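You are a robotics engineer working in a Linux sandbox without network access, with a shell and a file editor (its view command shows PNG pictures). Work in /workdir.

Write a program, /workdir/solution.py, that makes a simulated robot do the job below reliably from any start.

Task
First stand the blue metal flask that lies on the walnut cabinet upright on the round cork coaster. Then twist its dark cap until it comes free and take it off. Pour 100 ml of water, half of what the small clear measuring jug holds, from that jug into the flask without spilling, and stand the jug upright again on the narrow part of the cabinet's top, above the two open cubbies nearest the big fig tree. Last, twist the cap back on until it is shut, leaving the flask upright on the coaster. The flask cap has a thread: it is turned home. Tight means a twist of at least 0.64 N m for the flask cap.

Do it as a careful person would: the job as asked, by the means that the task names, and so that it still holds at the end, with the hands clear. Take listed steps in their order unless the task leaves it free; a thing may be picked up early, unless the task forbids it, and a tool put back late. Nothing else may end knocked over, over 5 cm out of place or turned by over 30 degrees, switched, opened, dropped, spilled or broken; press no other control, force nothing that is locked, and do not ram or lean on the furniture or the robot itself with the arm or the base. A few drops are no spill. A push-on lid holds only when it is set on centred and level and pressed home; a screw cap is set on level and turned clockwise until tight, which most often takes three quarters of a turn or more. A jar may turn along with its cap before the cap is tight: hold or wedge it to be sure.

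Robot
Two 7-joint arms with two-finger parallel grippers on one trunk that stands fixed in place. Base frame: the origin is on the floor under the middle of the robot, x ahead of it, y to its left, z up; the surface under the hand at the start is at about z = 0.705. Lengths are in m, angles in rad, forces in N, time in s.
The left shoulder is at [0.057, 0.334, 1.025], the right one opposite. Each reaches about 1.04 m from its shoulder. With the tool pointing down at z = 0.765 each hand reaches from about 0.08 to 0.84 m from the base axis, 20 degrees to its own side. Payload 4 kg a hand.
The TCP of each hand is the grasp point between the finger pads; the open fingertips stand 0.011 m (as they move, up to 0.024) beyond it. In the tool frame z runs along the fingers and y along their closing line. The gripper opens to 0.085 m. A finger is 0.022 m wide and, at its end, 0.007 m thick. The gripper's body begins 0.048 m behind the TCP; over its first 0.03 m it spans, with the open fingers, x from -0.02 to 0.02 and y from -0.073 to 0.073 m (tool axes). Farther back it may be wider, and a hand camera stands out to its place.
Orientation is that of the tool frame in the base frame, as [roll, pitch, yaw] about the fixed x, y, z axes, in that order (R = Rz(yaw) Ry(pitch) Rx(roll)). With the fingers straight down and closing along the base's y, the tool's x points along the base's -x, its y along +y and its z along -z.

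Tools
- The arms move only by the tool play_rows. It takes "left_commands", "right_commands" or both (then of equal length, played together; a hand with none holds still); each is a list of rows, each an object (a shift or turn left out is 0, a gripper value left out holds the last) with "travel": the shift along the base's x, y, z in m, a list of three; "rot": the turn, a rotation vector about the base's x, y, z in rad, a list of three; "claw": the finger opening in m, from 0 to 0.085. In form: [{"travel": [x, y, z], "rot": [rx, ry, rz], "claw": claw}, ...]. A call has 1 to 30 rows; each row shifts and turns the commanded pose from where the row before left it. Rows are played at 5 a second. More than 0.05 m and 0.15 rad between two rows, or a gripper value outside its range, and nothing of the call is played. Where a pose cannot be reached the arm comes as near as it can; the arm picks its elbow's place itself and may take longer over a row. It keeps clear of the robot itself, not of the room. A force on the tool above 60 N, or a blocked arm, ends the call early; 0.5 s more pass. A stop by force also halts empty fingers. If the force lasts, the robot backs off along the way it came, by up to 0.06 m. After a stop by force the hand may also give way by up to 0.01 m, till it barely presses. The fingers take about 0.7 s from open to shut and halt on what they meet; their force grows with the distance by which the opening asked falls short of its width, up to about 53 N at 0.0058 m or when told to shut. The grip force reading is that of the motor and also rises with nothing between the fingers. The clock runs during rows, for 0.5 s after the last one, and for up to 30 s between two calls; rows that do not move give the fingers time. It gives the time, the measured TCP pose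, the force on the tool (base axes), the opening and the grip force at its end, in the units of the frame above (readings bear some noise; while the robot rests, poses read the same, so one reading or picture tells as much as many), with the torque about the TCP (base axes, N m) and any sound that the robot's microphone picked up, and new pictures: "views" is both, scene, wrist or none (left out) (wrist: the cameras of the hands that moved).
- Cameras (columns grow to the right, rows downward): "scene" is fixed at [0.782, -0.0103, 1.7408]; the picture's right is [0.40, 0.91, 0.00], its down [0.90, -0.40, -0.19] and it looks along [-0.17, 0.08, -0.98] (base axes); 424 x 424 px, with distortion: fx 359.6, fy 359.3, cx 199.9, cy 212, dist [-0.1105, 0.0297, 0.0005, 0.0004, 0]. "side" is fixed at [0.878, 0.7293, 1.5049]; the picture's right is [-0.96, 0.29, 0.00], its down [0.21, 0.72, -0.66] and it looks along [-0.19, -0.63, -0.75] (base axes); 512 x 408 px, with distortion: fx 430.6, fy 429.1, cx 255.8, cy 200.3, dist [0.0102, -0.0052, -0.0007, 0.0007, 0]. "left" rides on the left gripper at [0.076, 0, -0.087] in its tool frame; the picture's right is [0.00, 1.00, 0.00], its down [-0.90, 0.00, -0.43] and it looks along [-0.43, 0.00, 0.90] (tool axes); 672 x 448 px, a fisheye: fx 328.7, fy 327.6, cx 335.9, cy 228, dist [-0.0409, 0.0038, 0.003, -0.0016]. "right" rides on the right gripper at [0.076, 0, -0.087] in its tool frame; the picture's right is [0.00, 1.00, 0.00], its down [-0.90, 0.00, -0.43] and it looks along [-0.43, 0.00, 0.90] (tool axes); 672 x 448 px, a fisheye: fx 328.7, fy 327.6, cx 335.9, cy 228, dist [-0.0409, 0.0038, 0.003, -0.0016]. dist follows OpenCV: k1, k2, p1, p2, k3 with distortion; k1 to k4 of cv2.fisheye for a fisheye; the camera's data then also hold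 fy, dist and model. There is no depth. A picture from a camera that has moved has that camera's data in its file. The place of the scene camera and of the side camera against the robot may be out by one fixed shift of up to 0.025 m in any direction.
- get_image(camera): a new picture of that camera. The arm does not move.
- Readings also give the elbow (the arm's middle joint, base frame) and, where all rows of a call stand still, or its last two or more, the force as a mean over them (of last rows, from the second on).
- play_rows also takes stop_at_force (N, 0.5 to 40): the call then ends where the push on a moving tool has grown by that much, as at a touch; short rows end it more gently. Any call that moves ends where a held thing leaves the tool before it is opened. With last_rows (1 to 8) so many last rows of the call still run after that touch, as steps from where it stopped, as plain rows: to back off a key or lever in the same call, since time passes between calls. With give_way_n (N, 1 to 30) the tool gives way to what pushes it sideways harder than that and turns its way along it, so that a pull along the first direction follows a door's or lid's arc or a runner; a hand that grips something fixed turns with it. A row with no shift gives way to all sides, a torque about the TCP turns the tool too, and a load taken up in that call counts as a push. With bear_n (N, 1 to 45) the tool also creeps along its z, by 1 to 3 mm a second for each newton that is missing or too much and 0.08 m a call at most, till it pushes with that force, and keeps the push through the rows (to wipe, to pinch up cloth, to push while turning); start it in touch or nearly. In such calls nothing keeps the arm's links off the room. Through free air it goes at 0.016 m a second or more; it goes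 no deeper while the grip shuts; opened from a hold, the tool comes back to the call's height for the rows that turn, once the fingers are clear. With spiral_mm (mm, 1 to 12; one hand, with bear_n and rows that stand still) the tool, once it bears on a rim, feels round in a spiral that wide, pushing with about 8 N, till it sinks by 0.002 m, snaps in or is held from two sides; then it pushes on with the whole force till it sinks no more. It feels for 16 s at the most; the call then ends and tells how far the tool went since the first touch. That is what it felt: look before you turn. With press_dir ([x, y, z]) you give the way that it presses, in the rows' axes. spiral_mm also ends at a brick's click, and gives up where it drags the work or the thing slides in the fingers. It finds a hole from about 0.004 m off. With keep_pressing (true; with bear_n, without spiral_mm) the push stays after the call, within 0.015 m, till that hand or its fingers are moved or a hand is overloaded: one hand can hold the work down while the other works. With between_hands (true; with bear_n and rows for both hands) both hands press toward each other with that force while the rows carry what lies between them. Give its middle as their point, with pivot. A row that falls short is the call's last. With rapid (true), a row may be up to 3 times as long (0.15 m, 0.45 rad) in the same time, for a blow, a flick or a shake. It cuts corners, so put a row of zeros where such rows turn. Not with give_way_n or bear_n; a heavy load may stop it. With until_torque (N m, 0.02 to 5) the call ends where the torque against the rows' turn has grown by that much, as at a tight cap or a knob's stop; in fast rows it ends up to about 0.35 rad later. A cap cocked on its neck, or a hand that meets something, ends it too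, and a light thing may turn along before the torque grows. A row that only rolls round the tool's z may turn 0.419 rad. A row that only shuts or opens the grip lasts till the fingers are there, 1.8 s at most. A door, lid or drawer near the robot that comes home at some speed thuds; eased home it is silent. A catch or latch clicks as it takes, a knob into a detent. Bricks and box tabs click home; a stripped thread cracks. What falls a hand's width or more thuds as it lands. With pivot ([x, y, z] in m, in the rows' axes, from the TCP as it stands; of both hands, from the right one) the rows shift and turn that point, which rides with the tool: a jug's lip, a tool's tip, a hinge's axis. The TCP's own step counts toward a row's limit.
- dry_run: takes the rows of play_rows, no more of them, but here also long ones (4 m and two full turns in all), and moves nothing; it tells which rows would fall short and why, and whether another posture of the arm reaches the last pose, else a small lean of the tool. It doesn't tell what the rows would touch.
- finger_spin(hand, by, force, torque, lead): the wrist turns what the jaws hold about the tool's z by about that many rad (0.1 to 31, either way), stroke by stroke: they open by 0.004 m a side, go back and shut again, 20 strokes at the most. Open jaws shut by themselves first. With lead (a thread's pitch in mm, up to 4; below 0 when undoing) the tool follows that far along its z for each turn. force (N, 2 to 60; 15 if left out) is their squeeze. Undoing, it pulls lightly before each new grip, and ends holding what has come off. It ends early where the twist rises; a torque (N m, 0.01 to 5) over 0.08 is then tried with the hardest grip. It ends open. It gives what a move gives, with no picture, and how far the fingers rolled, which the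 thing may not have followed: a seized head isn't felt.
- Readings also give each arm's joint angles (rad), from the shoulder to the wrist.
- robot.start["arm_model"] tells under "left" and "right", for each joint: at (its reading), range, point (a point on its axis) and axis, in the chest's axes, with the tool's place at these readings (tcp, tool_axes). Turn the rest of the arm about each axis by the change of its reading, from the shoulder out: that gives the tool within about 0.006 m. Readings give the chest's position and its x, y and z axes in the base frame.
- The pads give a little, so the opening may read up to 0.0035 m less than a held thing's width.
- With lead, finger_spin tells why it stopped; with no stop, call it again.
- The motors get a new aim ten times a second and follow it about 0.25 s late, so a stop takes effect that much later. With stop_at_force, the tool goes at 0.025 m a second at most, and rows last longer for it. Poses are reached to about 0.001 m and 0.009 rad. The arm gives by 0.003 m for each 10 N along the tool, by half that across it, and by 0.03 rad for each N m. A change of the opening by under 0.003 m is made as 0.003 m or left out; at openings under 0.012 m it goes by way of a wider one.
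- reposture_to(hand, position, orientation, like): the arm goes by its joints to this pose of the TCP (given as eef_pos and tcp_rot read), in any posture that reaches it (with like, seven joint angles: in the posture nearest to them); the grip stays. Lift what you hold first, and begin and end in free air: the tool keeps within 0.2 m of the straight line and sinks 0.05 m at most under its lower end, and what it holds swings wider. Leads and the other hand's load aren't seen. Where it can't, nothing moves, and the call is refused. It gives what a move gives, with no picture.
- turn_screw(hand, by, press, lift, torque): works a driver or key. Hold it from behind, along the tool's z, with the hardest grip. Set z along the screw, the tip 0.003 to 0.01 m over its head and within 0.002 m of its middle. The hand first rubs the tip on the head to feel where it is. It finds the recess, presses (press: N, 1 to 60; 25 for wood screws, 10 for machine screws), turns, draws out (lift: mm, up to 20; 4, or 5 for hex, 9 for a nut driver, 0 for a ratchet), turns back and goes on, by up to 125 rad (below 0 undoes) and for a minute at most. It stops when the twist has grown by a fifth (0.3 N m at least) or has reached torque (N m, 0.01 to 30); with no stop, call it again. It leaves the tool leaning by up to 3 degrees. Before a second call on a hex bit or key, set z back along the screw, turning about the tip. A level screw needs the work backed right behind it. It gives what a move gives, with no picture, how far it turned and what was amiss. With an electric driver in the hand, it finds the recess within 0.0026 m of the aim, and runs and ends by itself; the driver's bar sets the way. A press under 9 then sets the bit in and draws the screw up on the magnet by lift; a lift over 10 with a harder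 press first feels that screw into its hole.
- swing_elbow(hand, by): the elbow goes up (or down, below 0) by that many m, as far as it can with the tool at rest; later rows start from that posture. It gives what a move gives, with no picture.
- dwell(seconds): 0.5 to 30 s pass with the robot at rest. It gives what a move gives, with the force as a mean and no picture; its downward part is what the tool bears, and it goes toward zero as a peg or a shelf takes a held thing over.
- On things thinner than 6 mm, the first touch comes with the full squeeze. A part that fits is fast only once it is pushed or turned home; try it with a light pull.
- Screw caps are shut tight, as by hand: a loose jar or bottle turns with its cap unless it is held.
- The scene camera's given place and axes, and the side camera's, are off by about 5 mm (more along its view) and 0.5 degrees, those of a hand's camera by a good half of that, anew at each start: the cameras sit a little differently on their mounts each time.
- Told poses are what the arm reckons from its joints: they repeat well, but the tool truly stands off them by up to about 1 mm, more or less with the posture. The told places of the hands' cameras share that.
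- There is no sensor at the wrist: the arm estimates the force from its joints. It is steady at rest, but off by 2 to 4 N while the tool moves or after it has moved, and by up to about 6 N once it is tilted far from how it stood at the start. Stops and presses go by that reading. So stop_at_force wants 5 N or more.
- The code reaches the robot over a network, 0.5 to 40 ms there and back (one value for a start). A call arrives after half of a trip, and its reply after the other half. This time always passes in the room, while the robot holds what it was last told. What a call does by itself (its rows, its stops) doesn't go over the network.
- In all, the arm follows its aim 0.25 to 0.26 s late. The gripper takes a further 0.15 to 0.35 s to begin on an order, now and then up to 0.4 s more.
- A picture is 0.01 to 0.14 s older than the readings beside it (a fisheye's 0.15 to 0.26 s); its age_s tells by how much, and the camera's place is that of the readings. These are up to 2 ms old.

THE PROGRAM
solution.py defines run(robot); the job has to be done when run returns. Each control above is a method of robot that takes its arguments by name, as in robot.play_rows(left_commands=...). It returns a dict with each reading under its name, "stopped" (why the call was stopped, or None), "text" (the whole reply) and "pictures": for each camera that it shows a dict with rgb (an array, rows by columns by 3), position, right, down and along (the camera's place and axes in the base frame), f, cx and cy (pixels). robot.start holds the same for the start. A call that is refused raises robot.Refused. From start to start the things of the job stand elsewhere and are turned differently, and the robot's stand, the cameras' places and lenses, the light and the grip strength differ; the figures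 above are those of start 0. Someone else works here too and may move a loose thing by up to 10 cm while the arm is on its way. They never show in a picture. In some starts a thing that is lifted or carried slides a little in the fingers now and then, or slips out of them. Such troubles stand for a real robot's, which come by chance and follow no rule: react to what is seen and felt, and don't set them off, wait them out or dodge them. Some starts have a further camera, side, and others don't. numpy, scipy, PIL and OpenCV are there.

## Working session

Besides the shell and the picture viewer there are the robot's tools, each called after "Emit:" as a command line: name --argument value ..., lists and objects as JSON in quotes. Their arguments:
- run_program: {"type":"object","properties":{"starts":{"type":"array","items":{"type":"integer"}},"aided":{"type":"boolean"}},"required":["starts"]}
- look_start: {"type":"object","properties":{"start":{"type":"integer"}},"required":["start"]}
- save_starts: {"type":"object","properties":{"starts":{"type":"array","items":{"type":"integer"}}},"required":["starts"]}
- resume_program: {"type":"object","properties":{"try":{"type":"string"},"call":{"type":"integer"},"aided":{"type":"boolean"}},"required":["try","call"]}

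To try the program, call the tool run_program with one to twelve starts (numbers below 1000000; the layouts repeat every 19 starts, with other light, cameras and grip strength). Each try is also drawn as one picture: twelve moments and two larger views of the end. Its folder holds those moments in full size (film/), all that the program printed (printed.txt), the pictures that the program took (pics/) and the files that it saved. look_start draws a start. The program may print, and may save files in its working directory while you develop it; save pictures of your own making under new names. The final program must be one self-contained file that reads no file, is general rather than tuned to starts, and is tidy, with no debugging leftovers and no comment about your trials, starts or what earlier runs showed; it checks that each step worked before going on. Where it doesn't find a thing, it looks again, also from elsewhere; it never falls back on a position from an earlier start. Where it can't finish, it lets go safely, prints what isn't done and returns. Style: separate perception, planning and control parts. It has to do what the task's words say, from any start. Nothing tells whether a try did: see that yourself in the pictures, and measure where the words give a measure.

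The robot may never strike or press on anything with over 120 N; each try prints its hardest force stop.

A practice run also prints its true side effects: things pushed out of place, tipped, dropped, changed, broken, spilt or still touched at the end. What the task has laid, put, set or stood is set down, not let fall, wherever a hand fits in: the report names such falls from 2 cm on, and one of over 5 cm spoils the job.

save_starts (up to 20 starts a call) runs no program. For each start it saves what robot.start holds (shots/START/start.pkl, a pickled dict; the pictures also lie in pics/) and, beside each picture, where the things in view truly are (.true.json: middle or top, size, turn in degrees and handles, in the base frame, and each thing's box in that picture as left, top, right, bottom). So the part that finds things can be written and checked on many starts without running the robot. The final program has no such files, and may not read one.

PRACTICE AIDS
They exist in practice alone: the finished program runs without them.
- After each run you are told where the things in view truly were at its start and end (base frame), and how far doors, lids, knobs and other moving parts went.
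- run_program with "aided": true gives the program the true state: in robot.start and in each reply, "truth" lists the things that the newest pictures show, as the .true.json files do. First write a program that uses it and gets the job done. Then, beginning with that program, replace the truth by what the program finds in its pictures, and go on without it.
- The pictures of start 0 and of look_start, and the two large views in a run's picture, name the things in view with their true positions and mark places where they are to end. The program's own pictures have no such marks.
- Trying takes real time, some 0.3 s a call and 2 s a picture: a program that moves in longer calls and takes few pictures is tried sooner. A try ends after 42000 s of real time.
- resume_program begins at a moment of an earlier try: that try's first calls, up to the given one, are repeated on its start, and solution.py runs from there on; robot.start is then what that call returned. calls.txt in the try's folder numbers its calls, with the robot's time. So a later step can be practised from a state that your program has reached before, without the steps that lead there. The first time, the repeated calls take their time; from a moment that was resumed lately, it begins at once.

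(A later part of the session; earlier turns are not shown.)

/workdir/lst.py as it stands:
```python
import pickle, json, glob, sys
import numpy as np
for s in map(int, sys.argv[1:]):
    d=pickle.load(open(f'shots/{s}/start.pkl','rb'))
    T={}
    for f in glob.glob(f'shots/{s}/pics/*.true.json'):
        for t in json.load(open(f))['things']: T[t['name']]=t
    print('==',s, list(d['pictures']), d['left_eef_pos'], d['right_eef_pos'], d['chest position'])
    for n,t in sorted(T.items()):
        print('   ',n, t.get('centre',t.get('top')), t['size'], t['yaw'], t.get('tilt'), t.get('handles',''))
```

View /workdir/v/m3.png

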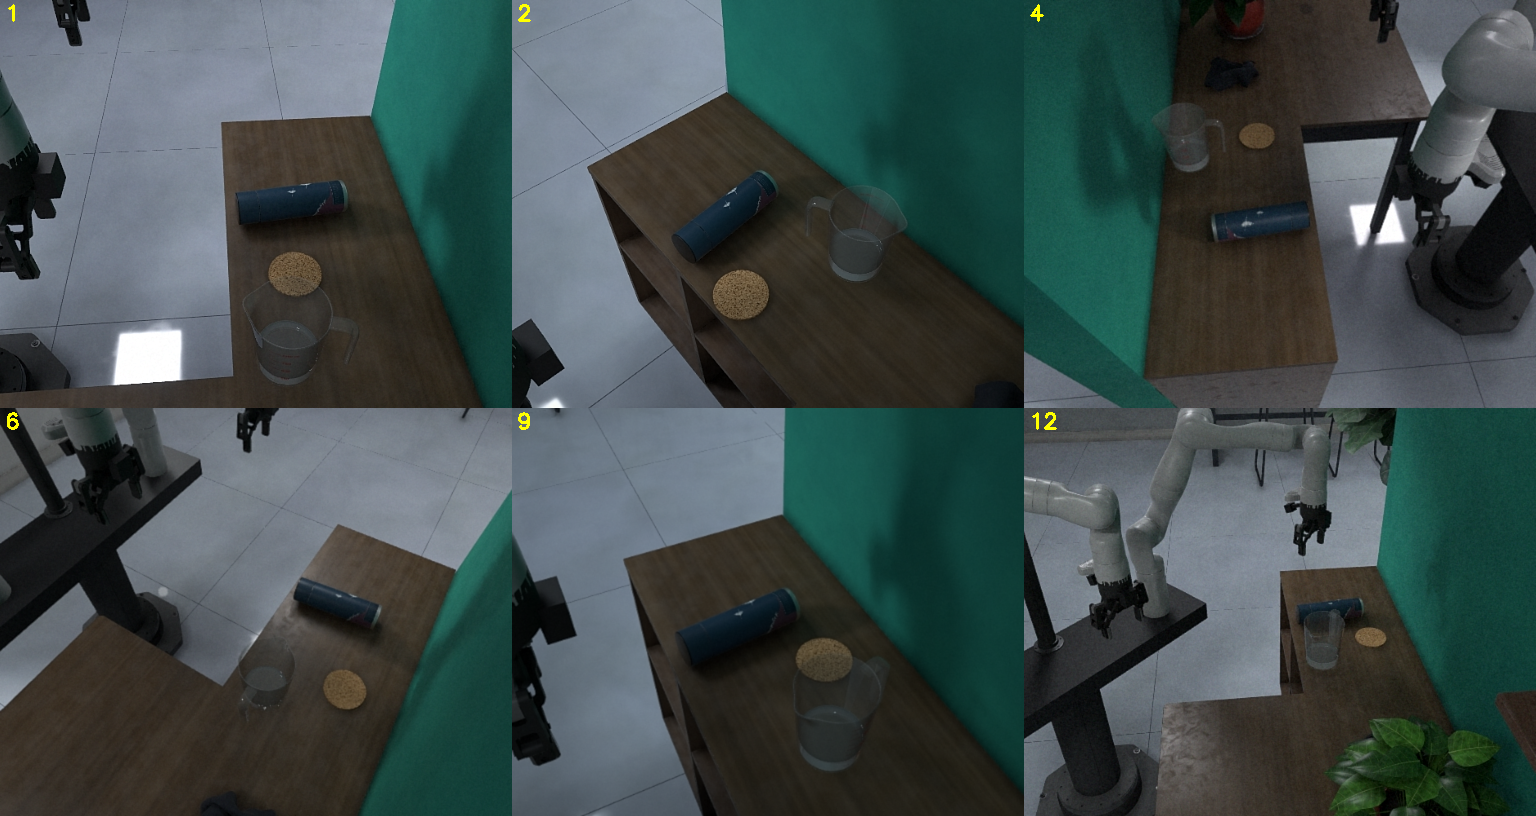

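```bash
cd /workdir; mkdir -p dev; cat > dev/lib0.py <<'E'
import numpy as np, pickle, time
from scipy.spatial.transform import Rotation as Rot
np.set_printoptions(precision=4, suppress=True, linewidth=160)
def unit(v): v=np.asarray(v,float); return v/np.linalg.norm(v)
def rv(v): return Rot.from_rotvec(v).as_matrix()
def frame(yaw, pitch, roll=0.0):
    """tool z at azimuth yaw, pitched down by pitch; roll 0: camera on top"""
    z=np.array([np.cos(yaw)*np.cos(pitch), np.sin(yaw)*np.cos(pitch), -np.sin(pitch)])
    y=np.array([np.sin(yaw), -np.cos(yaw), 0.0])
    x=np.cross(y,z)
    return np.column_stack([x,y,z])@rv([0,0,roll])
class B:
    def __init__(s, robot):
        s.r=robot; s.last=robot.start; s.n=0
        s.truth={t['name']:t for t in robot.start.get('truth',[])} if isinstance(robot.start.get('truth'),list) else {}
    def up(s, rep):
        s.last=rep
        tr=rep.get('truth')
        if isinstance(tr,list):
            for t in tr: s.truth[t['name']]=t
        return rep
    def pose(s,h):
        return np.array(s.last[h+'_eef_pos']), Rot.from_euler('xyz',s.last[h+'_tcp_rot']).as_matrix()
    def rows(s,h,p,R,step=0.04,astep=0.14):
        p0,R0=s.pose(h)
        p=p0 if p is None else np.asarray(p,float); R=R0 if R is None else R
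        w=Rot.from_matrix(R@R0.T).as_rotvec(); d=p-p0
        n=max(1,int(np.ceil(max(np.linalg.norm(d)/step, np.linalg.norm(w)/astep))))
        return [dict(travel=(d/n).tolist(), rot=(w/n).tolist()) for _ in range(n)]
    def move(s,h,p,R,step=0.04,astep=0.14,**kw):
        rows=s.rows(h,p,R,step,astep)
        for i in range(0,len(rows),30):
            rep=s.up(s.r.play_rows(**{h+'_commands':rows[i:i+30]},**kw))
            if rep['stopped']: print('STOP',h,rep['stopped']); break
        return rep
    def grip(s,h,w,n=1,**kw):
        return s.up(s.r.play_rows(**{h+'_commands':[dict(claw=w)]*n},**kw))
    def repost(s,h,p,R,like=None):
        kw={} if like is None else dict(like=list(map(float,like)))
        return s.up(s.r.reposture_to(hand=h,position=list(map(float,p)),orientation=Rot.from_matrix(R).as_euler('xyz').tolist(),**kw))
    def pic(s,c):
        rep=s.r.get_image(camera=c)
        tr=rep.get('truth')
        if isinstance(tr,list):
            for t in tr: s.truth[t['name']]=t
        return rep['pictures'][c]
    def show(s,h,tag=''):
        l=s.last; print(tag,'t',l['time_s'],h,l[h+'_eef_pos'],l[h+'_tcp_rot'],'F',l[h+'_force'],'M',l[h+'_moment'],'open',l[h+'_opening'],l[h+'_grip_force'],'q',l[h+'_joint angles'],l['stopped'])
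E
cat > dev/e1.py <<'E'
def run(robot):
    b=B(robot)
    print(robot.start['truth'])
    print([m for m in dir(robot) if not m.startswith('_')])
    J=np.array(b.truth['measuring jug']['centre']); F=np.array(b.truth['vacuum flask']['centre'])
    t=time.time()
    h='right'
    R=frame(0,np.radians(30))
    p=J+[-0.2,0,0.1]
    print(robot.dry_run(right_commands=b.rows(h,p,R)[:30]))
    rep=b.repost(h,p,R); print(rep['text']); print(list(rep))
    b.pic(h)
    for yaw,pitch,d in [(0,0,0.17),(50,5,0.17),(50,30,0.13),(10,60,0.12)]:
        R=frame(np.radians(yaw),np.radians(pitch))
        b.move(h,J-R[:,2]*d+[0,0,0.0],R); b.show(h)
        rep=robot.get_image(camera=h)
    print(rep['text'], list(rep), rep['truth'])
    h='left'
    R=frame(0,np.radians(30))
    b.repost(h,F+[-0.2,0,0.1],R); b.show(h); b.pic(h)
    R=frame(0,np.radians(60))
    b.move(h,F+[-0.05,0,0.1],R); b.show(h); b.pic(h)
    b.pic('side'); b.pic('scene')
    print(robot.dwell(seconds=2)['text'])
    print(time.time()-t)
E
cat dev/lib0.py dev/e1.py > solution.py
```

```text
(no output)
```

Emit:
run_program --starts '[0]' --aided true

```text
start 0: the program ran to its end; ended at 28 s after 18 calls; force stops 0; side effects: none; picture: runs/002_start0/film.png
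truly, at the start (base frame, m): vacuum flask middle [0.763, 0.182, 0.738], turned 96.0 degrees; coaster middle [0.683, 0.012, 0.708], turned -175.0 degrees; measuring jug middle [0.743, -0.153, 0.777], turned 179.0 degrees; narrow walnut top top [0.81, 0.168, 0.705], turned -90.0 degrees; flask cap middle [0.664, 0.172, 0.738], turned 96.0 degrees
truly, at the end (base frame, m): vacuum flask middle [0.763, 0.182, 0.738], turned 96.0 degrees; coaster middle [0.683, 0.012, 0.708], turned -175.0 degrees; measuring jug middle [0.743, -0.153, 0.777], turned 179.0 degrees; narrow walnut top top [0.81, 0.168, 0.705], turned -90.0 degrees; flask cap middle [0.664, 0.172, 0.738], turned 96.0 degrees; dark cloth middle [0.804, -0.403, 0.721], its own corners [[0.783, -0.383, 0.706], [0.733, -0.44, 0.721], [0.861, -0.51, 0.706], [0.863, -0.363, 0.706]], 37% lying open
0.5, 1.3] M [-0.2, 0.3, -0.22] open 0.0853 0.1 q [0.688, 2.201, 1.395, 2.084, -0.616, -2.051, -1.7] None
 t 14.6 right [0.6846, -0.1631, 0.8817] [3.14, -0.522, 0.178] F [-0.7, 0.3, 0.4] M [-0.06, -0.06, 0.05] open 0.0853 0.1 q [0.876, 1.688, 2.194, 1.66, 1.077, -1.831, -2.428] None
taken ['stopped', 'text', 'taken', 'truth', 'pictures'] [{'name': 'vacuum flask', 'centre': [0.763, 0.182, 0.738], 'size': [0.066, 0.066, 0.203], 'yaw': 96.0, 'tilt': 90, 'foot_top_z': [0.7, 0.775]}, {'name': 'coaster', 'centre': [0.683, 0.012, 0.708], 'size': [0.1, 0.1, 0.006], 'yaw': -175.0, 'tilt': 0, 'foot_top_z': [0.705, 0.711]}, {'name': 'measuring jug', 'centre': [0.743, -0.153, 0.777], 'size': [0.173, 0.12, 0.145], 'yaw': 179.0, 'tilt': 0, 'foot_top_z': [0.705, 0.85], 'handles': [[0.663, -0.152, 0.785]]}, {'name': 'narrow walnut top', 'top': [0.81, 0.168, 0.705], 'size': [0.653, 0.364], 'yaw': -90.0}, {'name': 'dark cloth',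 'centre': [0.804, -0.403, 0.721], 'corners': [[0.901, -0.362, 0.71], [0.766, -0.341, 0.706], [0.733, -0.44, 0.721], [0.861, -0.51, 0.706]], 'top_z': 0.754, 'own_corners': [[0.783, -0.383, 0.706], [0.733, -0.44, 0.721], [0.861, -0.51, 0.706], [0.863, -0.363, 0.706]], 'lies_open': 0.37}, {'name': 'flask cap', 'centre': [0.664, 0.172, 0.738], 'size': [0.066, 0.066, 0.041], 'yaw': 96.0, 'tilt': 90, 'foot_top_z': [0.7, 0.775]}]
 t 22.9 left [0.563, 0.1823, 0.8381] [3.138, -1.045, -0.002] F [-1.0, 2.1, 0.1] M [-0.3, 0.01, -0.21] open 0.0853 0.1 q [0.417, 0.855, -0.182, 2.412, -0.565, -1.216, 0.059] None
 t 25.7 left [0.7133, 0.1808, 0.8381] [-3.138, -0.527, 0.004] F [-1.3, 1.1, 0.3] M [-0.39, -0.24, 0.07] open 0.0853 0.0 q [0.696, 0.864, 0.698, 1.587, -0.913, 0.433, 0.431] None
time_s: 28.3
left_eef_pos: [0.7129, 0.181, 0.8376]
left_tcp_rot: [-3.138, -0.527, 0.004]
left_force: [-1.9, 1.3, -0.3]
left_mean force: [-1.83, 1.37, -0.38]
left_moment: [-0.42, -0.33, 0.06]
left_opening: 0.0853
left_grip_force: 0.0
left_joint angles: [0.696, 0.864, 0.698, 1.587, -0.913, 0.431, 0.433]
left_elbow: [0.3121, 0.128, 1.2949]
right_eef_pos: [0.6845, -0.163, 0.8815]
right_tcp_rot: [3.14, -0.524, 0.178]
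right_force: [-0.7, 1.3, -0.1]
right_mean force: [-0.62, 1.36, -0.07]
right_moment: [-0.17, -0.1, 0.0]
right_opening: 0.0853
right_grip_force: 0.0
right_joint angles: [0.878, 1.688, 2.192, 1.662, 1.075, -1.829, -2.426]
right_elbow: [0.339, -0.019, 0.9711]
chest position: [-0.0001, -0.0, 1.0248]
chest axes: [[1.0, 0.0, 0.0], [0.0, 1.0, 0.0], [0.0, 0.0, 1.0]]
36.12317132949829
```

```bash
cd /workdir; ls runs/002_start0 runs/002_start0/pics; cut -c1-600 runs/002_start0/printed.txt | head -32 | tail -31; cat runs/002_start0/calls.txt | cut -c1-200
```

```text
runs/002_start0:
calls.txt
film
film.png
pics
printed.txt
solution.py

runs/002_start0/pics:
000_left.json
000_left.png
000_right.json
000_right.png
000_scene.json
000_scene.png
000_side.json
000_side.png
004_right.json
004_right.png
006_right.json
006_right.png
008_right.json
008_right.png
010_right.json
010_right.png
013_right.json
013_right.png
016_left.json
016_left.png
018_left.json
018_left.png
019_side.json
019_side.png
020_scene.json
020_scene.png
['Refused', 'start']
{'stopped': None, 'text': 'every row is in reach', 'every row is in reach': '', 'truth': [{'name': 'vacuum flask', 'centre': [0.763, 0.182, 0.738], 'size': [0.066, 0.066, 0.203], 'yaw': 96.0, 'tilt': 90, 'foot_top_z': [0.7, 0.775]}, {'name': 'coaster', 'centre': [0.683, 0.012, 0.708], 'size': [0.1, 0.1, 0.006], 'yaw': -175.0, 'tilt': 0, 'foot_top_z': [0.705, 0.711]}, {'name': 'measuring jug', 'centre': [0.743, -0.153, 0.777], 'size': [0.173, 0.12, 0.145], 'yaw': 179.0, 'tilt': 0, 'foot_top_z': [0.705, 0.85], 'handles': [[0.663, -0.152, 0.785]]}, {'name': 'narrow walnut top', 'top': [0.81, 0.16
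time_s: 7.8
left_eef_pos: [0.5284, 0.3377, 1.0023]
left_tcp_rot: [3.142, 0.0, -3.142]
left_force: [-0.7, 0.6, -0.2]
left_moment: [-0.21, -0.08, 0.06]
left_opening: 0.0853
left_grip_force: 0.1
left_joint angles: [-0.642, 0.658, -1.117, 1.449, 0.592, 1.401, 2.651]
left_elbow: [0.257, 0.4889, 1.361]
right_eef_pos: [0.5428, -0.1528, 0.877]
right_tcp_rot: [3.136, -1.045, 0.004]
right_force: [-4.2, 2.0, -1.1]
right_moment: [-0.03, -0.25, -0.18]
right_opening: 0.0853
right_grip_force: 0.1
right_joint angles: [0.616, 0.705, -0.094, 2.414, -0.726, -1.068, 0.073]
right_elbow: [0.2849, -0.177, 1.3449]
chest position: [-0.0001, -0.0, 1.0248]
chest axes: [[1.0, 0.0, 0.0], [0.0, 1.0, 0.0], [0.0, 0.0, 1.0]]
['stopped', 'text', 'time_s', 'left_eef_pos', 'left_tcp_rot', 'left_force', 'left_moment', 'left_opening', 'left_grip_force', 'left_joint angles', 'left_elbow', 'right_eef_pos', 'right_tcp_rot', 'right_force', 'right_moment', 'right_opening', 'right_grip_force', 'right_joint angles', 'right_elbow', 'chest position', 'chest axes', 'truth', 'pictures']
 t 9.2 right [0.5734, -0.1532, 0.7773] [-1.003, -1.566, -2.138] F [-4.2, 2.4, -0.9] M [0.0, 0.26, -0.16] open 0.0853 0.0 q [0.894, 1.515, 0.187, 2.14, -0.885, -1.763, -0.518] None
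 t 11.3 right [0.619, -0.247, 0.7875] [3.04, -1.508, 0.738] F [-2.4, 1.3, 1.6] M [-0.25, 0.44, -0.23] open 0.0853 0.0 q [0.7, 2.199, 1.344, 2.079, -0.648, -2.049, -1.676] None
 t 12.1 right [0.6225, -0.2467, 0.7908] [3.004, -1.48, 0.782] F [-3.1, 0.5, 1.3] M [-0.2, 0.3, -0.22] open 0.0853 0.1 q [0.688, 2.201, 1.395, 2.084, -0.616, -2.051, -1.7] None
 t 14.6 right [0.6846, -0.1631, 0.8817] [3.14, -0.522, 0.178] F [-0.7, 0.3, 0.4] M [-0.06, -0.06, 0.05] open 0.0853 0.1 q [0.876, 1.688, 2.194, 1.66, 1.077, -1.831, -2.428] None
taken ['stopped', 'text', 'taken', 'truth', 'pictures'] [{'name': 'vacuum flask', 'centre': [0.763, 0.182, 0.738], 'size': [0.066, 0.066, 0.203], 'yaw': 96.0, 'tilt': 90, 'foot_top_z': [0.7, 0.775]}, {'name': 'coaster', 'centre': [0.683, 0.012, 0.708], 'size': [0.1, 0.1, 0.006], 'yaw': -175.0, 'tilt': 0, 'foot_top_z': [0.705, 0.711]}, {'name': 'measuring jug', 'centre': [0.743, -0.153, 0.777], 'size': [0.173, 0.12, 0.145], 'yaw': 179.0, 'tilt': 0, 'foot_top_z': [0.705, 0.85], 'handles': [[0.663, -0.152, 0.785]]}, {'name': 'narrow walnut top', 'top': [0.81, 0.168, 0.705], 'size': [0.653, 0.364]
 t 22.9 left [0.563, 0.1823, 0.8381] [3.138, -1.045, -0.002] F [-1.0, 2.1, 0.1] M [-0.3, 0.01, -0.21] open 0.0853 0.1 q [0.417, 0.855, -0.182, 2.412, -0.565, -1.216, 0.059] None
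 t 25.7 left [0.7133, 0.1808, 0.8381] [-3.138, -0.527, 0.004] F [-1.3, 1.1, 0.3] M [-0.39, -0.24, 0.07] open 0.0853 0.0 q [0.696, 0.864, 0.698, 1.587, -0.913, 0.433, 0.431] None
time_s: 28.3
left_eef_pos: [0.7129, 0.181, 0.8376]
1 0.1 s dry_run
2 7.8 s reposture_to
3 7.8 s get_image
4 9.2 s play_rows
5 9.3 s get_image
6 11.3 s play_rows
7 11.4 s get_image
8 12.1 s play_rows
9 12.1 s get_image
10 14.6 s play_rows
11 14.7 s get_image
12 22.9 s reposture_to
13 22.9 s get_image
14 25.7 s play_rows
15 25.7 s get_image
16 25.7 s get_image
17 25.7 s get_image
18 28.3 s dwell
```

View /workdir/runs/002_start0/pics/006_right.png

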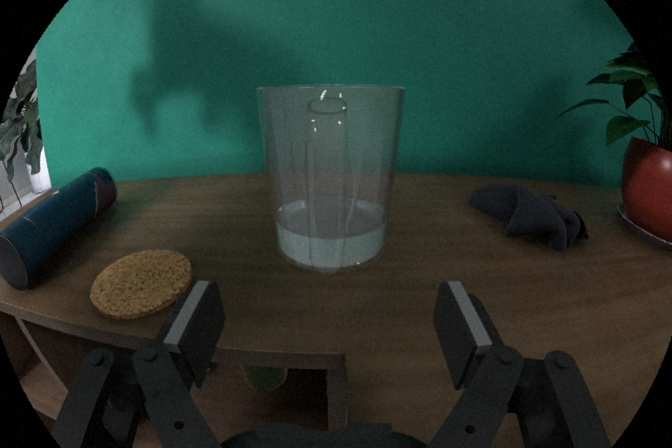

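View /workdir/runs/002_start0/pics/008_right.png

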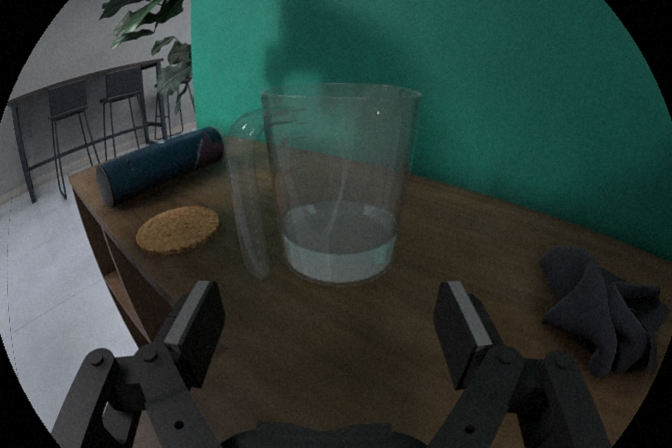

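View /workdir/runs/002_start0/pics/013_right.png

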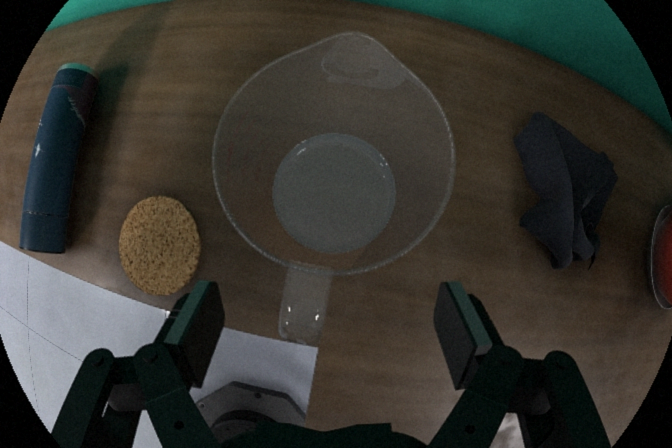

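View /workdir/runs/002_start0/pics/016_left.png

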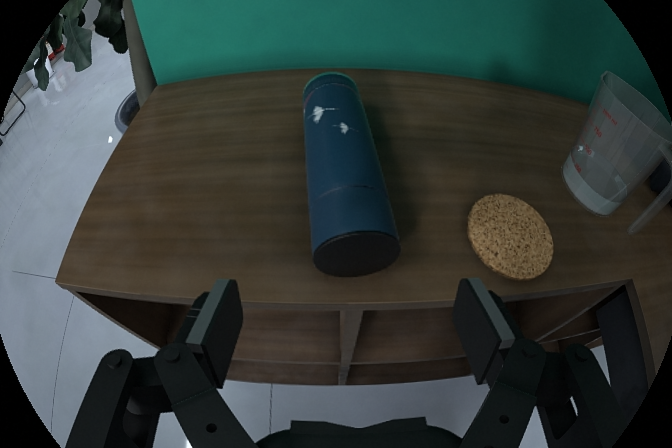

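```bash
cd /workdir
cat > dev/cam.py <<'E'
import numpy as np, json, cv2
def load(path):
    d=json.load(open(path[:-4]+'.json'))
    for k in ('position','right','down','along','dist'): d[k]=np.array(d[k],float)
    d['rgb']=cv2.imread(path)[...,::-1].copy()
    return d
def project(c,P):
    P=np.asarray(P,float); d=P-c['position']
    x=d@c['right']; y=d@c['down']; z=d@c['along']; k=c['dist']
    if c['model']=='fisheye':
        r=np.hypot(x,y); th=np.arctan2(r,z); t2=th*th
        s=th*(1+t2*(k[0]+t2*(k[1]+t2*(k[2]+t2*k[3]))))/np.maximum(r,1e-12)
        u,v=x*s,y*s
    else:
        a,b=x/z,y/z; r2=a*a+b*b; g=1+r2*(k[0]+r2*(k[1]+r2*k[4]))
        u=a*g+2*k[2]*a*b+k[3]*(r2+2*a*a); v=b*g+k[2]*(r2+2*b*b)+2*k[3]*a*b
    return np.stack([c['cx']+c['f']*u,c['cy']+c['fy']*v],-1)
def ray(c,uv):
    uv=np.asarray(uv,float); u=(uv[...,0]-c['cx'])/c['f']; v=(uv[...,1]-c['cy'])/c['fy']; k=c['dist']
    if c['model']=='fisheye':
        rd=np.hypot(u,v); th=rd.copy()
        for _ in range(12):
            t2=th*th; th=rd/(1+t2*(k[0]+t2*(k[1]+t2*(k[2]+t2*k[3]))))
        s=np.sin(th)/np.maximum(rd,1e-12); d=np.stack([u*s,v*s,np.cos(th)],-1)
    else:
        a,b=u.copy(),v.copy()
        for _ in range(12):
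            r2=a*a+b*b; g=1+r2*(k[0]+r2*(k[1]+r2*k[4]))
            a,b=(u-2*k[2]*a*b-k[3]*(r2+2*a*a))/g,(v-k[2]*(r2+2*b*b)-2*k[3]*a*b)/g
        d=np.stack([a,b,np.ones_like(a)],-1); d/=np.linalg.norm(d,axis=-1,keepdims=True)
    return d@np.array([c['right'],c['down'],c['along']])
def hit(c,uv,p0,n):
    r=ray(c,uv); t=((np.asarray(p0)-c['position'])@n)/(r@n); return c['position']+r*t[...,None]
def ortho(c,o,ex,ey,w,h,res):
    """picture of the plane o + a*ex + b*ey, a in w, b in h (top row = h[1])"""
    a=np.arange(w[0],w[1],res); b=np.arange(h[1],h[0],-res)
    P=np.asarray(o)+a[None,:,None]*np.asarray(ex)+b[:,None,None]*np.asarray(ey)
    uv=project(c,P).astype(np.float32)
    return cv2.remap(c['rgb'],uv[...,0],uv[...,1],cv2.INTER_CUBIC)
def gridded(im,w,h,res,step=0.01,gain=2.0):
    im=np.clip(im.astype(float)*gain,0,255).astype(np.uint8)[...,::-1].copy()
    for a in np.arange(np.ceil(w[0]/step)*step,w[1],step):
        x=int(round((a-w[0])/res)); cv2.line(im,(x,0),(x,8),(0,255,255)); cv2.putText(im,'%d'%round(a*1000),(x-10,20),0,0.35,(0,255,255))
        for b in np.arange(np.ceil(h[0]/step)*step,h[1],step):
            y=int(round((h[1]-b)/res)); cv2.circle(im,(x,y),1,(0,255,255),-1)
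    for b in np.arange(np.ceil(h[0]/step)*step,h[1],step):
        y=int(round((h[1]-b)/res)); cv2.putText(im,'%d'%round(b*1000),(2,y+3),0,0.35,(0,255,255))
    return im
E
cat > /tmp/a.py <<'E'
import sys; sys.path.insert(0,'/workdir/dev')
from cam import *
d='/workdir/runs/002_start0/pics/'
yaw=np.radians(179); ex=np.array([-np.cos(yaw),-np.sin(yaw),0]); ez=np.array([0,0,1.]); ey=np.cross(ez,ex)
o=np.array([0.743,-0.153,0.705])
c=load(d+'013_right.png'); w=(-0.1,0.1);h=(-0.07,0.07); res=0.00025
a=gridded(ortho(c,o+[0,0,0.145],ex,ey,w,h,res),w,h,res)
c=load(d+'010_right.png'); h=(-0.01,0.16)
b=gridded(ortho(c,o,ex,ez,w,h,res),w,h,res)
cv2.imwrite('/workdir/v/a.png',np.vstack([a,b]))
E
python3 /tmp/a.py
```

```text
(no output)
```

View /workdir/v/a.png

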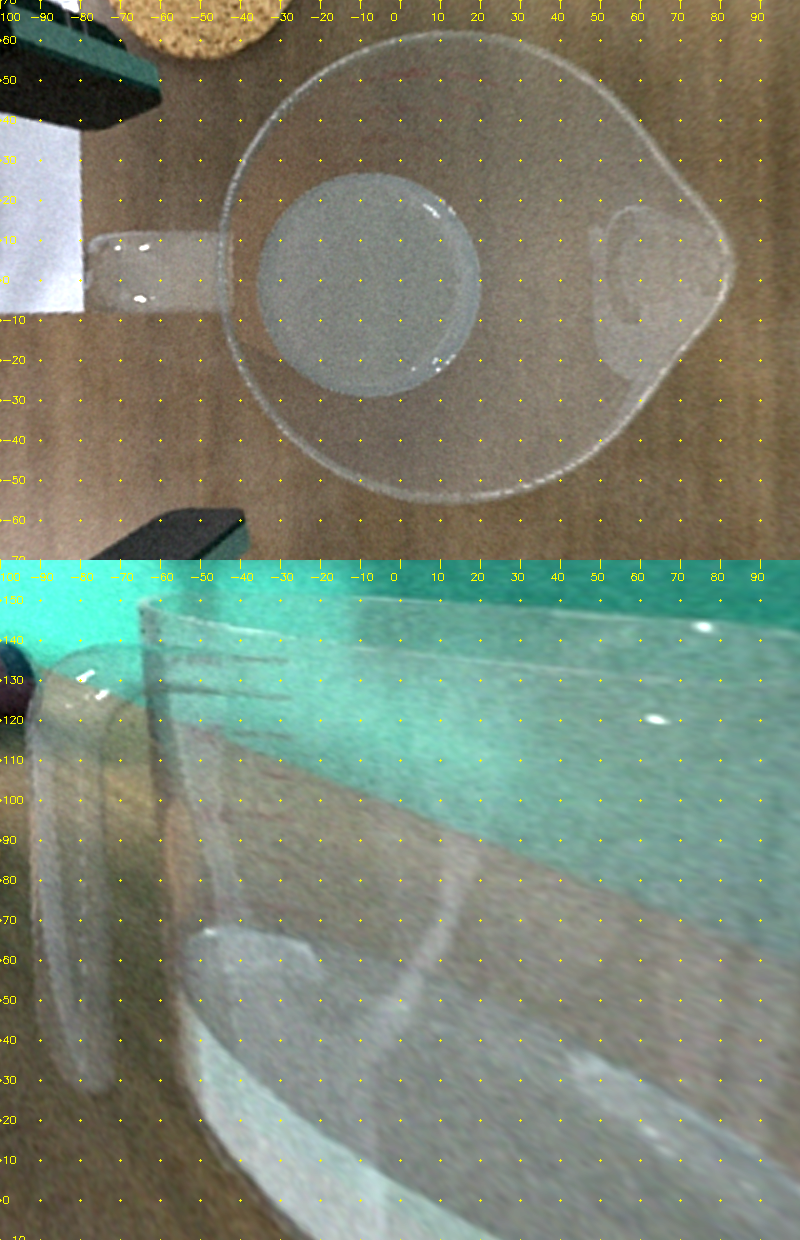

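```bash
cd /workdir; cat > dev/kin.py <<'E'
class Chain:
    """Forward and inverse kinematics of one arm, vectorised over postures."""
    def __init__(self, start, hand):
        m=start['arm_model'][hand]
        C=np.array(start['chest axes'],float).T; c=np.array(start['chest position'],float)
        self.q0=np.array(m['at']); self.lo,self.hi=np.array(m['range']).T
        self.pt=np.array(m['point'])@C.T+c
        ax=np.array(m['axis'])@C.T; self.ax=ax/np.linalg.norm(ax,axis=1,keepdims=True)
        self.tcp=C@np.array(m['tcp'])+c
        u,_,vt=np.linalg.svd(C@np.array(m['tool_axes']).T); self.R=u@vt
        self.K=np.array([np.cross(np.eye(3),a) for a in self.ax]); self.KK=self.K@self.K
    def fk(self,q):
        q=np.atleast_2d(q)-self.q0; n=len(q)
        R=np.tile(np.eye(3),(n,1,1)); t=np.zeros((n,3)); pts=np.empty((n,7,3)); axs=np.empty((n,7,3))
        for i in range(7):
            pts[:,i]=R@self.pt[i]+t; axs[:,i]=R@self.ax[i]
            R=R@(np.eye(3)+np.sin(q[:,i])[:,None,None]*self.K[i]+(1-np.cos(q[:,i]))[:,None,None]*self.KK[i])
            t=pts[:,i]-R@self.pt[i]
        return R@self.tcp+t, R@self.R, pts, axs
    def jac(self,q):
        p,R,pts,axs=self.fk(q)
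        return p,R,np.concatenate([np.cross(axs,p[:,None]-pts),axs],2).transpose(0,2,1)
    def ik(self,q,p,R,iters=20,wrot=0.3,damp=1e-4,clip=True):
        q=np.array(np.atleast_2d(q),float); W=np.array([1,1,1,wrot,wrot,wrot])
        for _ in range(iters):
            pc,Rc,J=self.jac(q)
            e=np.concatenate([p-pc,Rot.from_matrix(R@Rc.transpose(0,2,1)).as_rotvec()],1)*W
            J=J*W[:,None]
            dq=(J.transpose(0,2,1)@np.linalg.solve(J@J.transpose(0,2,1)+damp*np.eye(6),e[...,None]))[...,0]
            dq*=np.minimum(1,0.4/np.maximum(np.abs(dq).max(1,keepdims=True),1e-9))
            q+=dq
            if clip: q=np.clip(q,self.lo,self.hi)
        pc,Rc,_,_=self.fk(q)
        return q,np.linalg.norm(p-pc,axis=1)+wrot*np.linalg.norm(Rot.from_matrix(R@Rc.transpose(0,2,1)).as_rotvec(),axis=1)
E
cat > /tmp/a.py <<'E'
exec(open('/workdir/dev/lib0.py').read()); exec(open('/workdir/dev/kin.py').read())
st=pickle.load(open('/workdir/shots/0/start.pkl','rb'))
ch=Chain(st,'right')
D=[([0.5428, -0.1528, 0.877],[3.136, -1.045, 0.004],[0.616, 0.705, -0.094, 2.414, -0.726, -1.068, 0.073]),
([0.5734, -0.1532, 0.7773],[-1.003, -1.566, -2.138],[0.894, 1.515, 0.187, 2.14, -0.885, -1.763, -0.518]),
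([0.619, -0.247, 0.7875],[3.04, -1.508, 0.738],[0.7, 2.199, 1.344, 2.079, -0.648, -2.049, -1.676]),
([0.6225, -0.2467, 0.7908],[3.004, -1.48, 0.782],[0.688, 2.201, 1.395, 2.084, -0.616, -2.051, -1.7]),
([0.6846, -0.1631, 0.8817],[3.14, -0.522, 0.178],[0.876, 1.688, 2.194, 1.66, 1.077, -1.831, -2.428])]
DL=[([0.563, 0.1823, 0.8381],[3.138, -1.045, -0.002],[0.417, 0.855, -0.182, 2.412, -0.565, -1.216, 0.059]),([0.7133, 0.1808, 0.8381],[-3.138, -0.527, 0.004],[0.696, 0.864, 0.698, 1.587, -0.913, 0.433, 0.431])]
for ch,D in ((ch,D),(Chain(st,'left'),DL)):
  for i,(p,r,q) in enumerate(D):
    pp,R,pts,_=ch.fk(q); print(pp[0]-p, Rot.from_matrix(R[0]@Rot.from_euler('xyz',r).as_matrix().T).as_rotvec(), pts[0,3])
    if i:
        p0,r0,q0=D[i-1]; R0=Rot.from_euler('xyz',r0); w=(Rot.from_euler('xyz',r)*R0.inv()).as_rotvec(); qq=q0
        for s in np.linspace(0,1,30): qq,e=ch.ik(qq,np.array(p0)*(1-s)+s*np.array(p),(Rot.from_rotvec(w*s)*R0).as_matrix(),3)
        print('   minnorm',qq[0],e,'true',q)
ch=Chain(st,'right'); p,R,pts,ax=ch.fk(np.zeros(7)); print(p,R[0],pts[0],ax[0],sep='\n')
ch=Chain(st,'left'); p,R,pts,ax=ch.fk(np.zeros(7)); print(p,R[0],pts[0],ax[0],sep='\n')
E
python3 /tmp/a.py
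```

```text
[ 0.0002 -0.0005  0.0005] [ 0.0016 -0.0022 -0.0027] [ 0.2851 -0.1771  1.3456]
[0.0001 0.0005 0.0007] [ 0.0015 -0.0026  0.0005] [ 0.3273 -0.0059  1.0471]
   minnorm [ 0.7307  1.5034  0.022   2.1363 -0.7886 -1.924  -0.3661] [0.] true [0.894, 1.515, 0.187, 2.14, -0.885, -1.763, -0.518]
[-0.      0.0002  0.0003] [ 0.0004 -0.0002 -0.0009] [ 0.324  -0.121   0.7725]
   minnorm [ 0.6561  2.0949  1.2578  2.0807 -0.5334 -2.042  -1.5368] [0.0606] true [0.7, 2.199, 1.344, 2.079, -0.648, -2.049, -1.676]
[-0.0002  0.0001 -0.0004] [-0.0002  0.0013  0.0005] [ 0.3263 -0.1248  0.7717]
   minnorm [ 0.6888  2.1991  1.3975  2.084  -0.6197 -2.042  -1.7035] [0.0056] true [0.688, 2.201, 1.395, 2.084, -0.616, -2.051, -1.7]
[-0.0003 -0.0006 -0.0002] [ 0.0002  0.0005 -0.0015] [ 0.3389 -0.0195  0.9704]
   minnorm [ 0.8505  1.7242  2.2536  1.6577  1.0276 -1.8808 -2.4614] [0.] true [0.876, 1.688, 2.194, 1.66, 1.077, -1.831, -2.428]
[-0.0002 -0.0011  0.    ] [-0.0005  0.     -0.0003] [0.3517 0.2066 1.3018]
[-0.0003  0.0006 -0.0002] [-0.0006  0.0006  0.0007] [0.3119 0.1283 1.2949]
   minnorm [ 0.6982  0.8652  0.7006  1.5857 -0.9143  0.4342  0.4311] [0.] true [0.696, 0.864, 0.698, 1.587, -0.913, 0.433, 0.431]
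[[ 0.0599 -0.3287  2.0694]]
[[-1.     -0.      0.    ]
 [ 0.     -1.     -0.0001]
 [ 0.     -0.0001  1.    ]]
[[ 0.0598 -0.33    0.8964]
 [ 0.0599 -0.3354  1.0248]
 [ 0.0599 -0.3418  1.2352]
 [ 0.0599 -0.3353  1.4455]
 [ 0.0598 -0.329   1.6539]
 [ 0.0598 -0.3289  1.7599]
 [ 0.0599 -0.3287  1.9274]]
[[ 0.      0.      1.    ]
 [ 0.0001  1.      0.    ]
 [ 0.      0.0001 -1.    ]
 [ 0.0002  1.      0.0001]
 [-0.0001  0.0001 -1.    ]
 [ 0.0001  1.      0.0001]
 [-0.      0.0001 -1.    ]]
[[0.0599 0.3285 2.0694]]
[[-1.     -0.0002 -0.0002]
 [ 0.0002 -1.     -0.0001]
 [-0.0002 -0.0001  1.    ]]
[[0.06   0.33   0.8964]
 [0.06   0.3353 1.0248]
 [0.0599 0.3417 1.2351]
 [0.06   0.3353 1.4456]
 [0.06   0.3289 1.6539]
 [0.0599 0.3288 1.7599]
 [0.0599 0.3286 1.9274]]
[[ 0.      0.     -1.    ]
 [ 0.0003  1.      0.    ]
 [-0.      0.      1.    ]
 [ 0.0002  1.      0.    ]
 [-0.0001 -0.      1.    ]
 [ 0.0002  1.      0.0001]
 [-0.0002 -0.0001  1.    ]]
```

```bash
cd /workdir
cat > dev/ex.py <<'E'
def interp(keys, step=0.03, astep=0.15):
    out=[keys[0]]
    for (p0,R0),(p1,R1) in zip(keys,keys[1:]):
        w=Rot.from_matrix(R1@R0.T).as_rotvec(); d=np.asarray(p1)-p0
        n=max(1,int(np.ceil(max(np.linalg.norm(d)/step,np.linalg.norm(w)/astep))))
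        out+=[(p0+d*k/n, rv(w*k/n)@R0) for k in range(1,n+1)]
    return out
def best_posture(ch, keys, qnow=None, n=300):
    rng=np.random.default_rng(0)
    path=interp(keys)
    q=rng.uniform(ch.lo,ch.hi,(n,7)); q[:,0]*=0.4; q[:,1]=np.abs(q[:,1])*0.7
    q,e=ch.ik(q,*path[0],40); q=q[e<1e-3]; q0=q.copy()
    score=np.full(len(q),9.0); trav=np.zeros(len(q))
    for p,R in path:
        qn,e=ch.ik(q,p,R,3); trav+=np.abs(qn-q).max(1); q=qn
        pts=ch.fk(q)[2]
        score=np.minimum(score,np.minimum(q-ch.lo,ch.hi-q).min(1)); score[e>2e-3]=-1
        score=np.minimum(score,(pts[:,3,2]-0.85)*3)
        score=np.minimum(score,(pts[:,3,1]*np.sign(ch.pt[0,1])-0.1)*3)
    s=np.minimum(score,0.4)-0.03*trav
    if qnow is not None: s-=0.02*np.abs(q0-qnow).sum(1)
    i=np.argmax(s); print('posture',q0[i],'->',q[i],'score',score[i],'trav',trav[i]); return q0[i]
E
cat > dev/e2.py <<'E'
def run(robot):
    b=B(robot); ch={h:Chain(robot.start,h) for h in ('left','right')}
    F=np.array(b.truth['vacuum flask']['centre']); C=np.array(b.truth['coaster']['centre']); C[2]=0.711
    yaw=np.radians(b.truth['vacuum flask']['yaw']-90); a=-np.array([np.cos(yaw),np.sin(yaw),0])
    h='left'; G=0.14
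    Rg=frame(yaw,np.radians(70),np.pi); pg=F+a*(G-0.1015)
    Rp=frame(np.radians(-25),np.radians(20)); pp=C+[0,0,G]
    up=np.array([0,0,1.])
    keys=[(pg-Rg[:,2]*0.12,Rg),(pg,Rg),(pg+up*0.17,Rg),(pg+up*0.18,frame(0,np.radians(45),np.pi/2)),(pp+up*0.06,Rp),(pp,Rp),(pp-Rp[:,2]*0.12,Rp)]
    q=best_posture(ch[h],keys,np.array(b.last[h+'_joint angles']))
    b.repost(h,*keys[0],like=q); b.show(h); b.pic(h)
    Rr=frame(np.radians(50),np.radians(5)); pr=np.array([0.5,-0.05,0.93])
    q=best_posture(ch['right'],[(pr,Rr)],np.array(b.last['right_joint angles']))
    b.repost('right',pr,Rr,like=q); b.show('right'); b.pic('right')
    b.move(h,*keys[1],step=0.02); b.show(h,'at')
    b.grip(h,0.0); b.show(h,'grip'); b.pic(h)
    b.move('right',pr+[-0.05,-0.25,0.03],None)
    for k in keys[2:5]:
        b.move(h,*k); b.show(h,'carry')
    print(robot.dwell(seconds=1)['left_mean force'])
    b.pic(h); b.pic('right'); print(b.truth['vacuum flask'],b.truth['flask cap'])
    b.move(h,pp+up*0.012,Rp); b.show(h)
    rep=b.move(h,pp-up*0.01,Rp,step=0.003,stop_at_force=6); b.show(h,'down'); print(rep['text'][:300])
    b.grip(h,0.085); b.show(h,'open')
    b.move(h,*keys[6]); b.pic(h); print(b.truth['vacuum flask'],b.truth['flask cap'])
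    b.move(h,keys[6][0]+up*0.06,None); b.pic(h); b.pic('right')
E
cat dev/lib0.py dev/kin.py dev/ex.py dev/e2.py > solution.py
```

```text
(no output)
```

Emit:
run_program --starts '[0]' --aided true

```text
start 0: the program ran to its end; ended at 34 s after 22 calls; force stops 0; side effects: none; picture: runs/003_start0/film.png
truly, at the start (base frame, m): vacuum flask middle [0.763, 0.182, 0.738], turned 96.0 degrees; coaster middle [0.683, 0.012, 0.708], turned -175.0 degrees; measuring jug middle [0.743, -0.153, 0.777], turned 179.0 degrees; narrow walnut top top [0.81, 0.168, 0.705], turned -90.0 degrees; flask cap middle [0.664, 0.172, 0.738], turned 96.0 degrees
truly, at the end (base frame, m): vacuum flask middle [0.683, 0.012, 0.812], turned -106.0 degrees; coaster middle [0.683, 0.012, 0.708], turned -175.0 degrees; measuring jug middle [0.743, -0.153, 0.777], turned 179.0 degrees; narrow walnut top top [0.81, 0.168, 0.705], turned -90.0 degrees; flask cap middle [0.683, 0.012, 0.912], turned -106.0 degrees; dark cloth middle [0.804, -0.403, 0.721], its own corners [[0.783, -0.383, 0.706], [0.733, -0.44, 0.721], [0.861, -0.51, 0.706], [0.863, -0.363, 0.706]], 37% lying open
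] None
grip t 17.0 left [0.724, 0.178, 0.7375] [3.138, 0.351, -3.04] F [0.4, -0.2, -0.6] M [-0.09, 0.05, 0.07] open 0.0634 52.1 q [0.173, 1.03, -0.213, 1.325, 0.616, 0.545, 2.293] None
carry t 20.7 left [0.725, 0.1778, 0.9074] [3.138, 0.349, -3.04] F [-0.1, -0.1, -2.6] M [-0.04, -0.02, 0.13] open 0.0634 52.7 q [0.113, 0.81, -0.342, 1.196, 0.504, 0.897, 2.457] None
carry t 23.5 left [0.7244, 0.1783, 0.9189] [-2.346, 0.0, -1.571] F [-2.0, 0.8, -2.4] M [-0.28, -0.29, -0.09] open 0.0634 52.0 q [0.606, 0.663, 0.424, 1.751, 0.126, 0.01, 1.08] None
carry t 26.2 left [0.6832, 0.0114, 0.911] [-3.138, -1.22, -0.445] F [-0.8, 3.6, -0.2] M [-0.27, 0.61, -0.16] open 0.0634 52.5 q [0.229, 0.862, -0.382, 1.981, -0.175, -0.916, 0.365] None
[-0.93, 2.51, -0.69]
{'name': 'vacuum flask', 'centre': [0.684, 0.012, 0.872], 'size': [0.066, 0.066, 0.203], 'yaw': -106.0, 'tilt': 0, 'foot_top_z': [0.771, 0.974]} {'name': 'flask cap', 'centre': [0.684, 0.012, 0.972], 'size': [0.066, 0.066, 0.041], 'yaw': -106.0, 'tilt': 0, 'foot_top_z': [0.951, 0.992]}
 t 28.7 left [0.6825, 0.0118, 0.8629] [3.123, -1.22, -0.416] F [-1.5, 1.5, -1.2] M [-0.15, 0.13, 0.06] open 0.0634 52.7 q [0.241, 0.983, -0.365, 1.972, -0.134, -1.023, 0.344] None
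STOP left stopped in row 8 (left hand): the force on the tool changed by as much as was asked; the commanded pose now lies on the row's line, as far along as the tool got
down t 30.8 left [0.6839, 0.0121, 0.851] [3.136, -1.22, -0.429] F [-0.1, 2.0, 1.8] M [-0.18, 0.32, -0.04] open 0.0634 52.7 q [0.236, 1.014, -0.37, 1.962, -0.127, -1.044, 0.356] stopped in row 8 (left hand): the force on the tool changed by as much as was asked; the commanded pose now lies on the row's line, as far along as the tool got
time_s: 30.8
left_eef_pos: [0.6839, 0.0121, 0.851]
left_tcp_rot: [3.136, -1.22, -0.429]
left_force: [-0.1, 2.0, 1.8]
left_moment: [-0.18, 0.32, -0.04]
left_opening: 0.0634
left_grip_force: 52.7
left_joint angles: [0.236, 1.014, -0.37, 1.962, -0.127, -1.044, 0.356]
left_elbow: [0.4079, 0.2518, 1.2491
open t 31.9 left [0.6831, 0.0125, 0.8513] [3.136, -1.22, -0.429] F [-1.2, 2.4, 1.5] M [-0.12, 0.2, -0.05] open 0.0853 0.1 q [0.236, 1.014, -0.37, 1.965, -0.126, -1.045, 0.356] None
{'name': 'vacuum flask', 'centre': [0.683, 0.012, 0.812], 'size': [0.066, 0.066, 0.203], 'yaw': -106.0, 'tilt': 0, 'foot_top_z': [0.711, 0.914]} {'name': 'flask cap', 'centre': [0.683, 0.012, 0.912], 'size': [0.066, 0.066, 0.041], 'yaw': -106.0, 'tilt': 0, 'foot_top_z': [0.891, 0.932]}
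```

```bash
cd /workdir; cat > tile.py <<'E'
import sys, cv2, numpy as np
# tile.py out ncol scale files...
out=sys.argv[1]; ncol=int(sys.argv[2]); sc=float(sys.argv[3]); ims=[]
for f in sys.argv[4:]:
    im=cv2.imread(f); im=(255*(im/255.)**0.7).astype(np.uint8); im=cv2.resize(im,None,fx=sc,fy=sc,interpolation=cv2.INTER_AREA if sc<1 else cv2.INTER_CUBIC)
    p=f.split('/'); cv2.putText(im,(p[1] if len(p)>2 else '')+' '+p[-1][:-4],(5,14),0,0.45,(0,255,255),1); ims.append(im)
H=max(i.shape[0] for i in ims);W=max(i.shape[1] for i in ims)
ims=[cv2.copyMakeBorder(i,0,H-i.shape[0],0,W-i.shape[1],0) for i in ims]
while len(ims)%ncol: ims.append(ims[0]*0)
cv2.imwrite(out,np.vstack([np.hstack(ims[i:i+ncol]) for i in range(0,len(ims),ncol)]))
E
ls runs/003_start0/pics/*.png; python3 tile.py v/a.png 2 1 $(ls runs/003_start0/pics/*.png | tail -7| sed -n '1p;3p;4p;5p;6p;7p')
```

```text
runs/003_start0/pics/000_left.png
runs/003_start0/pics/000_right.png
runs/003_start0/pics/000_scene.png
runs/003_start0/pics/000_side.png
runs/003_start0/pics/002_left.png
runs/003_start0/pics/005_right.png
runs/003_start0/pics/008_left.png
runs/003_start0/pics/016_left.png
runs/003_start0/pics/017_right.png
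runs/003_start0/pics/023_left.png
runs/003_start0/pics/025_left.png
runs/003_start0/pics/026_right.png
```

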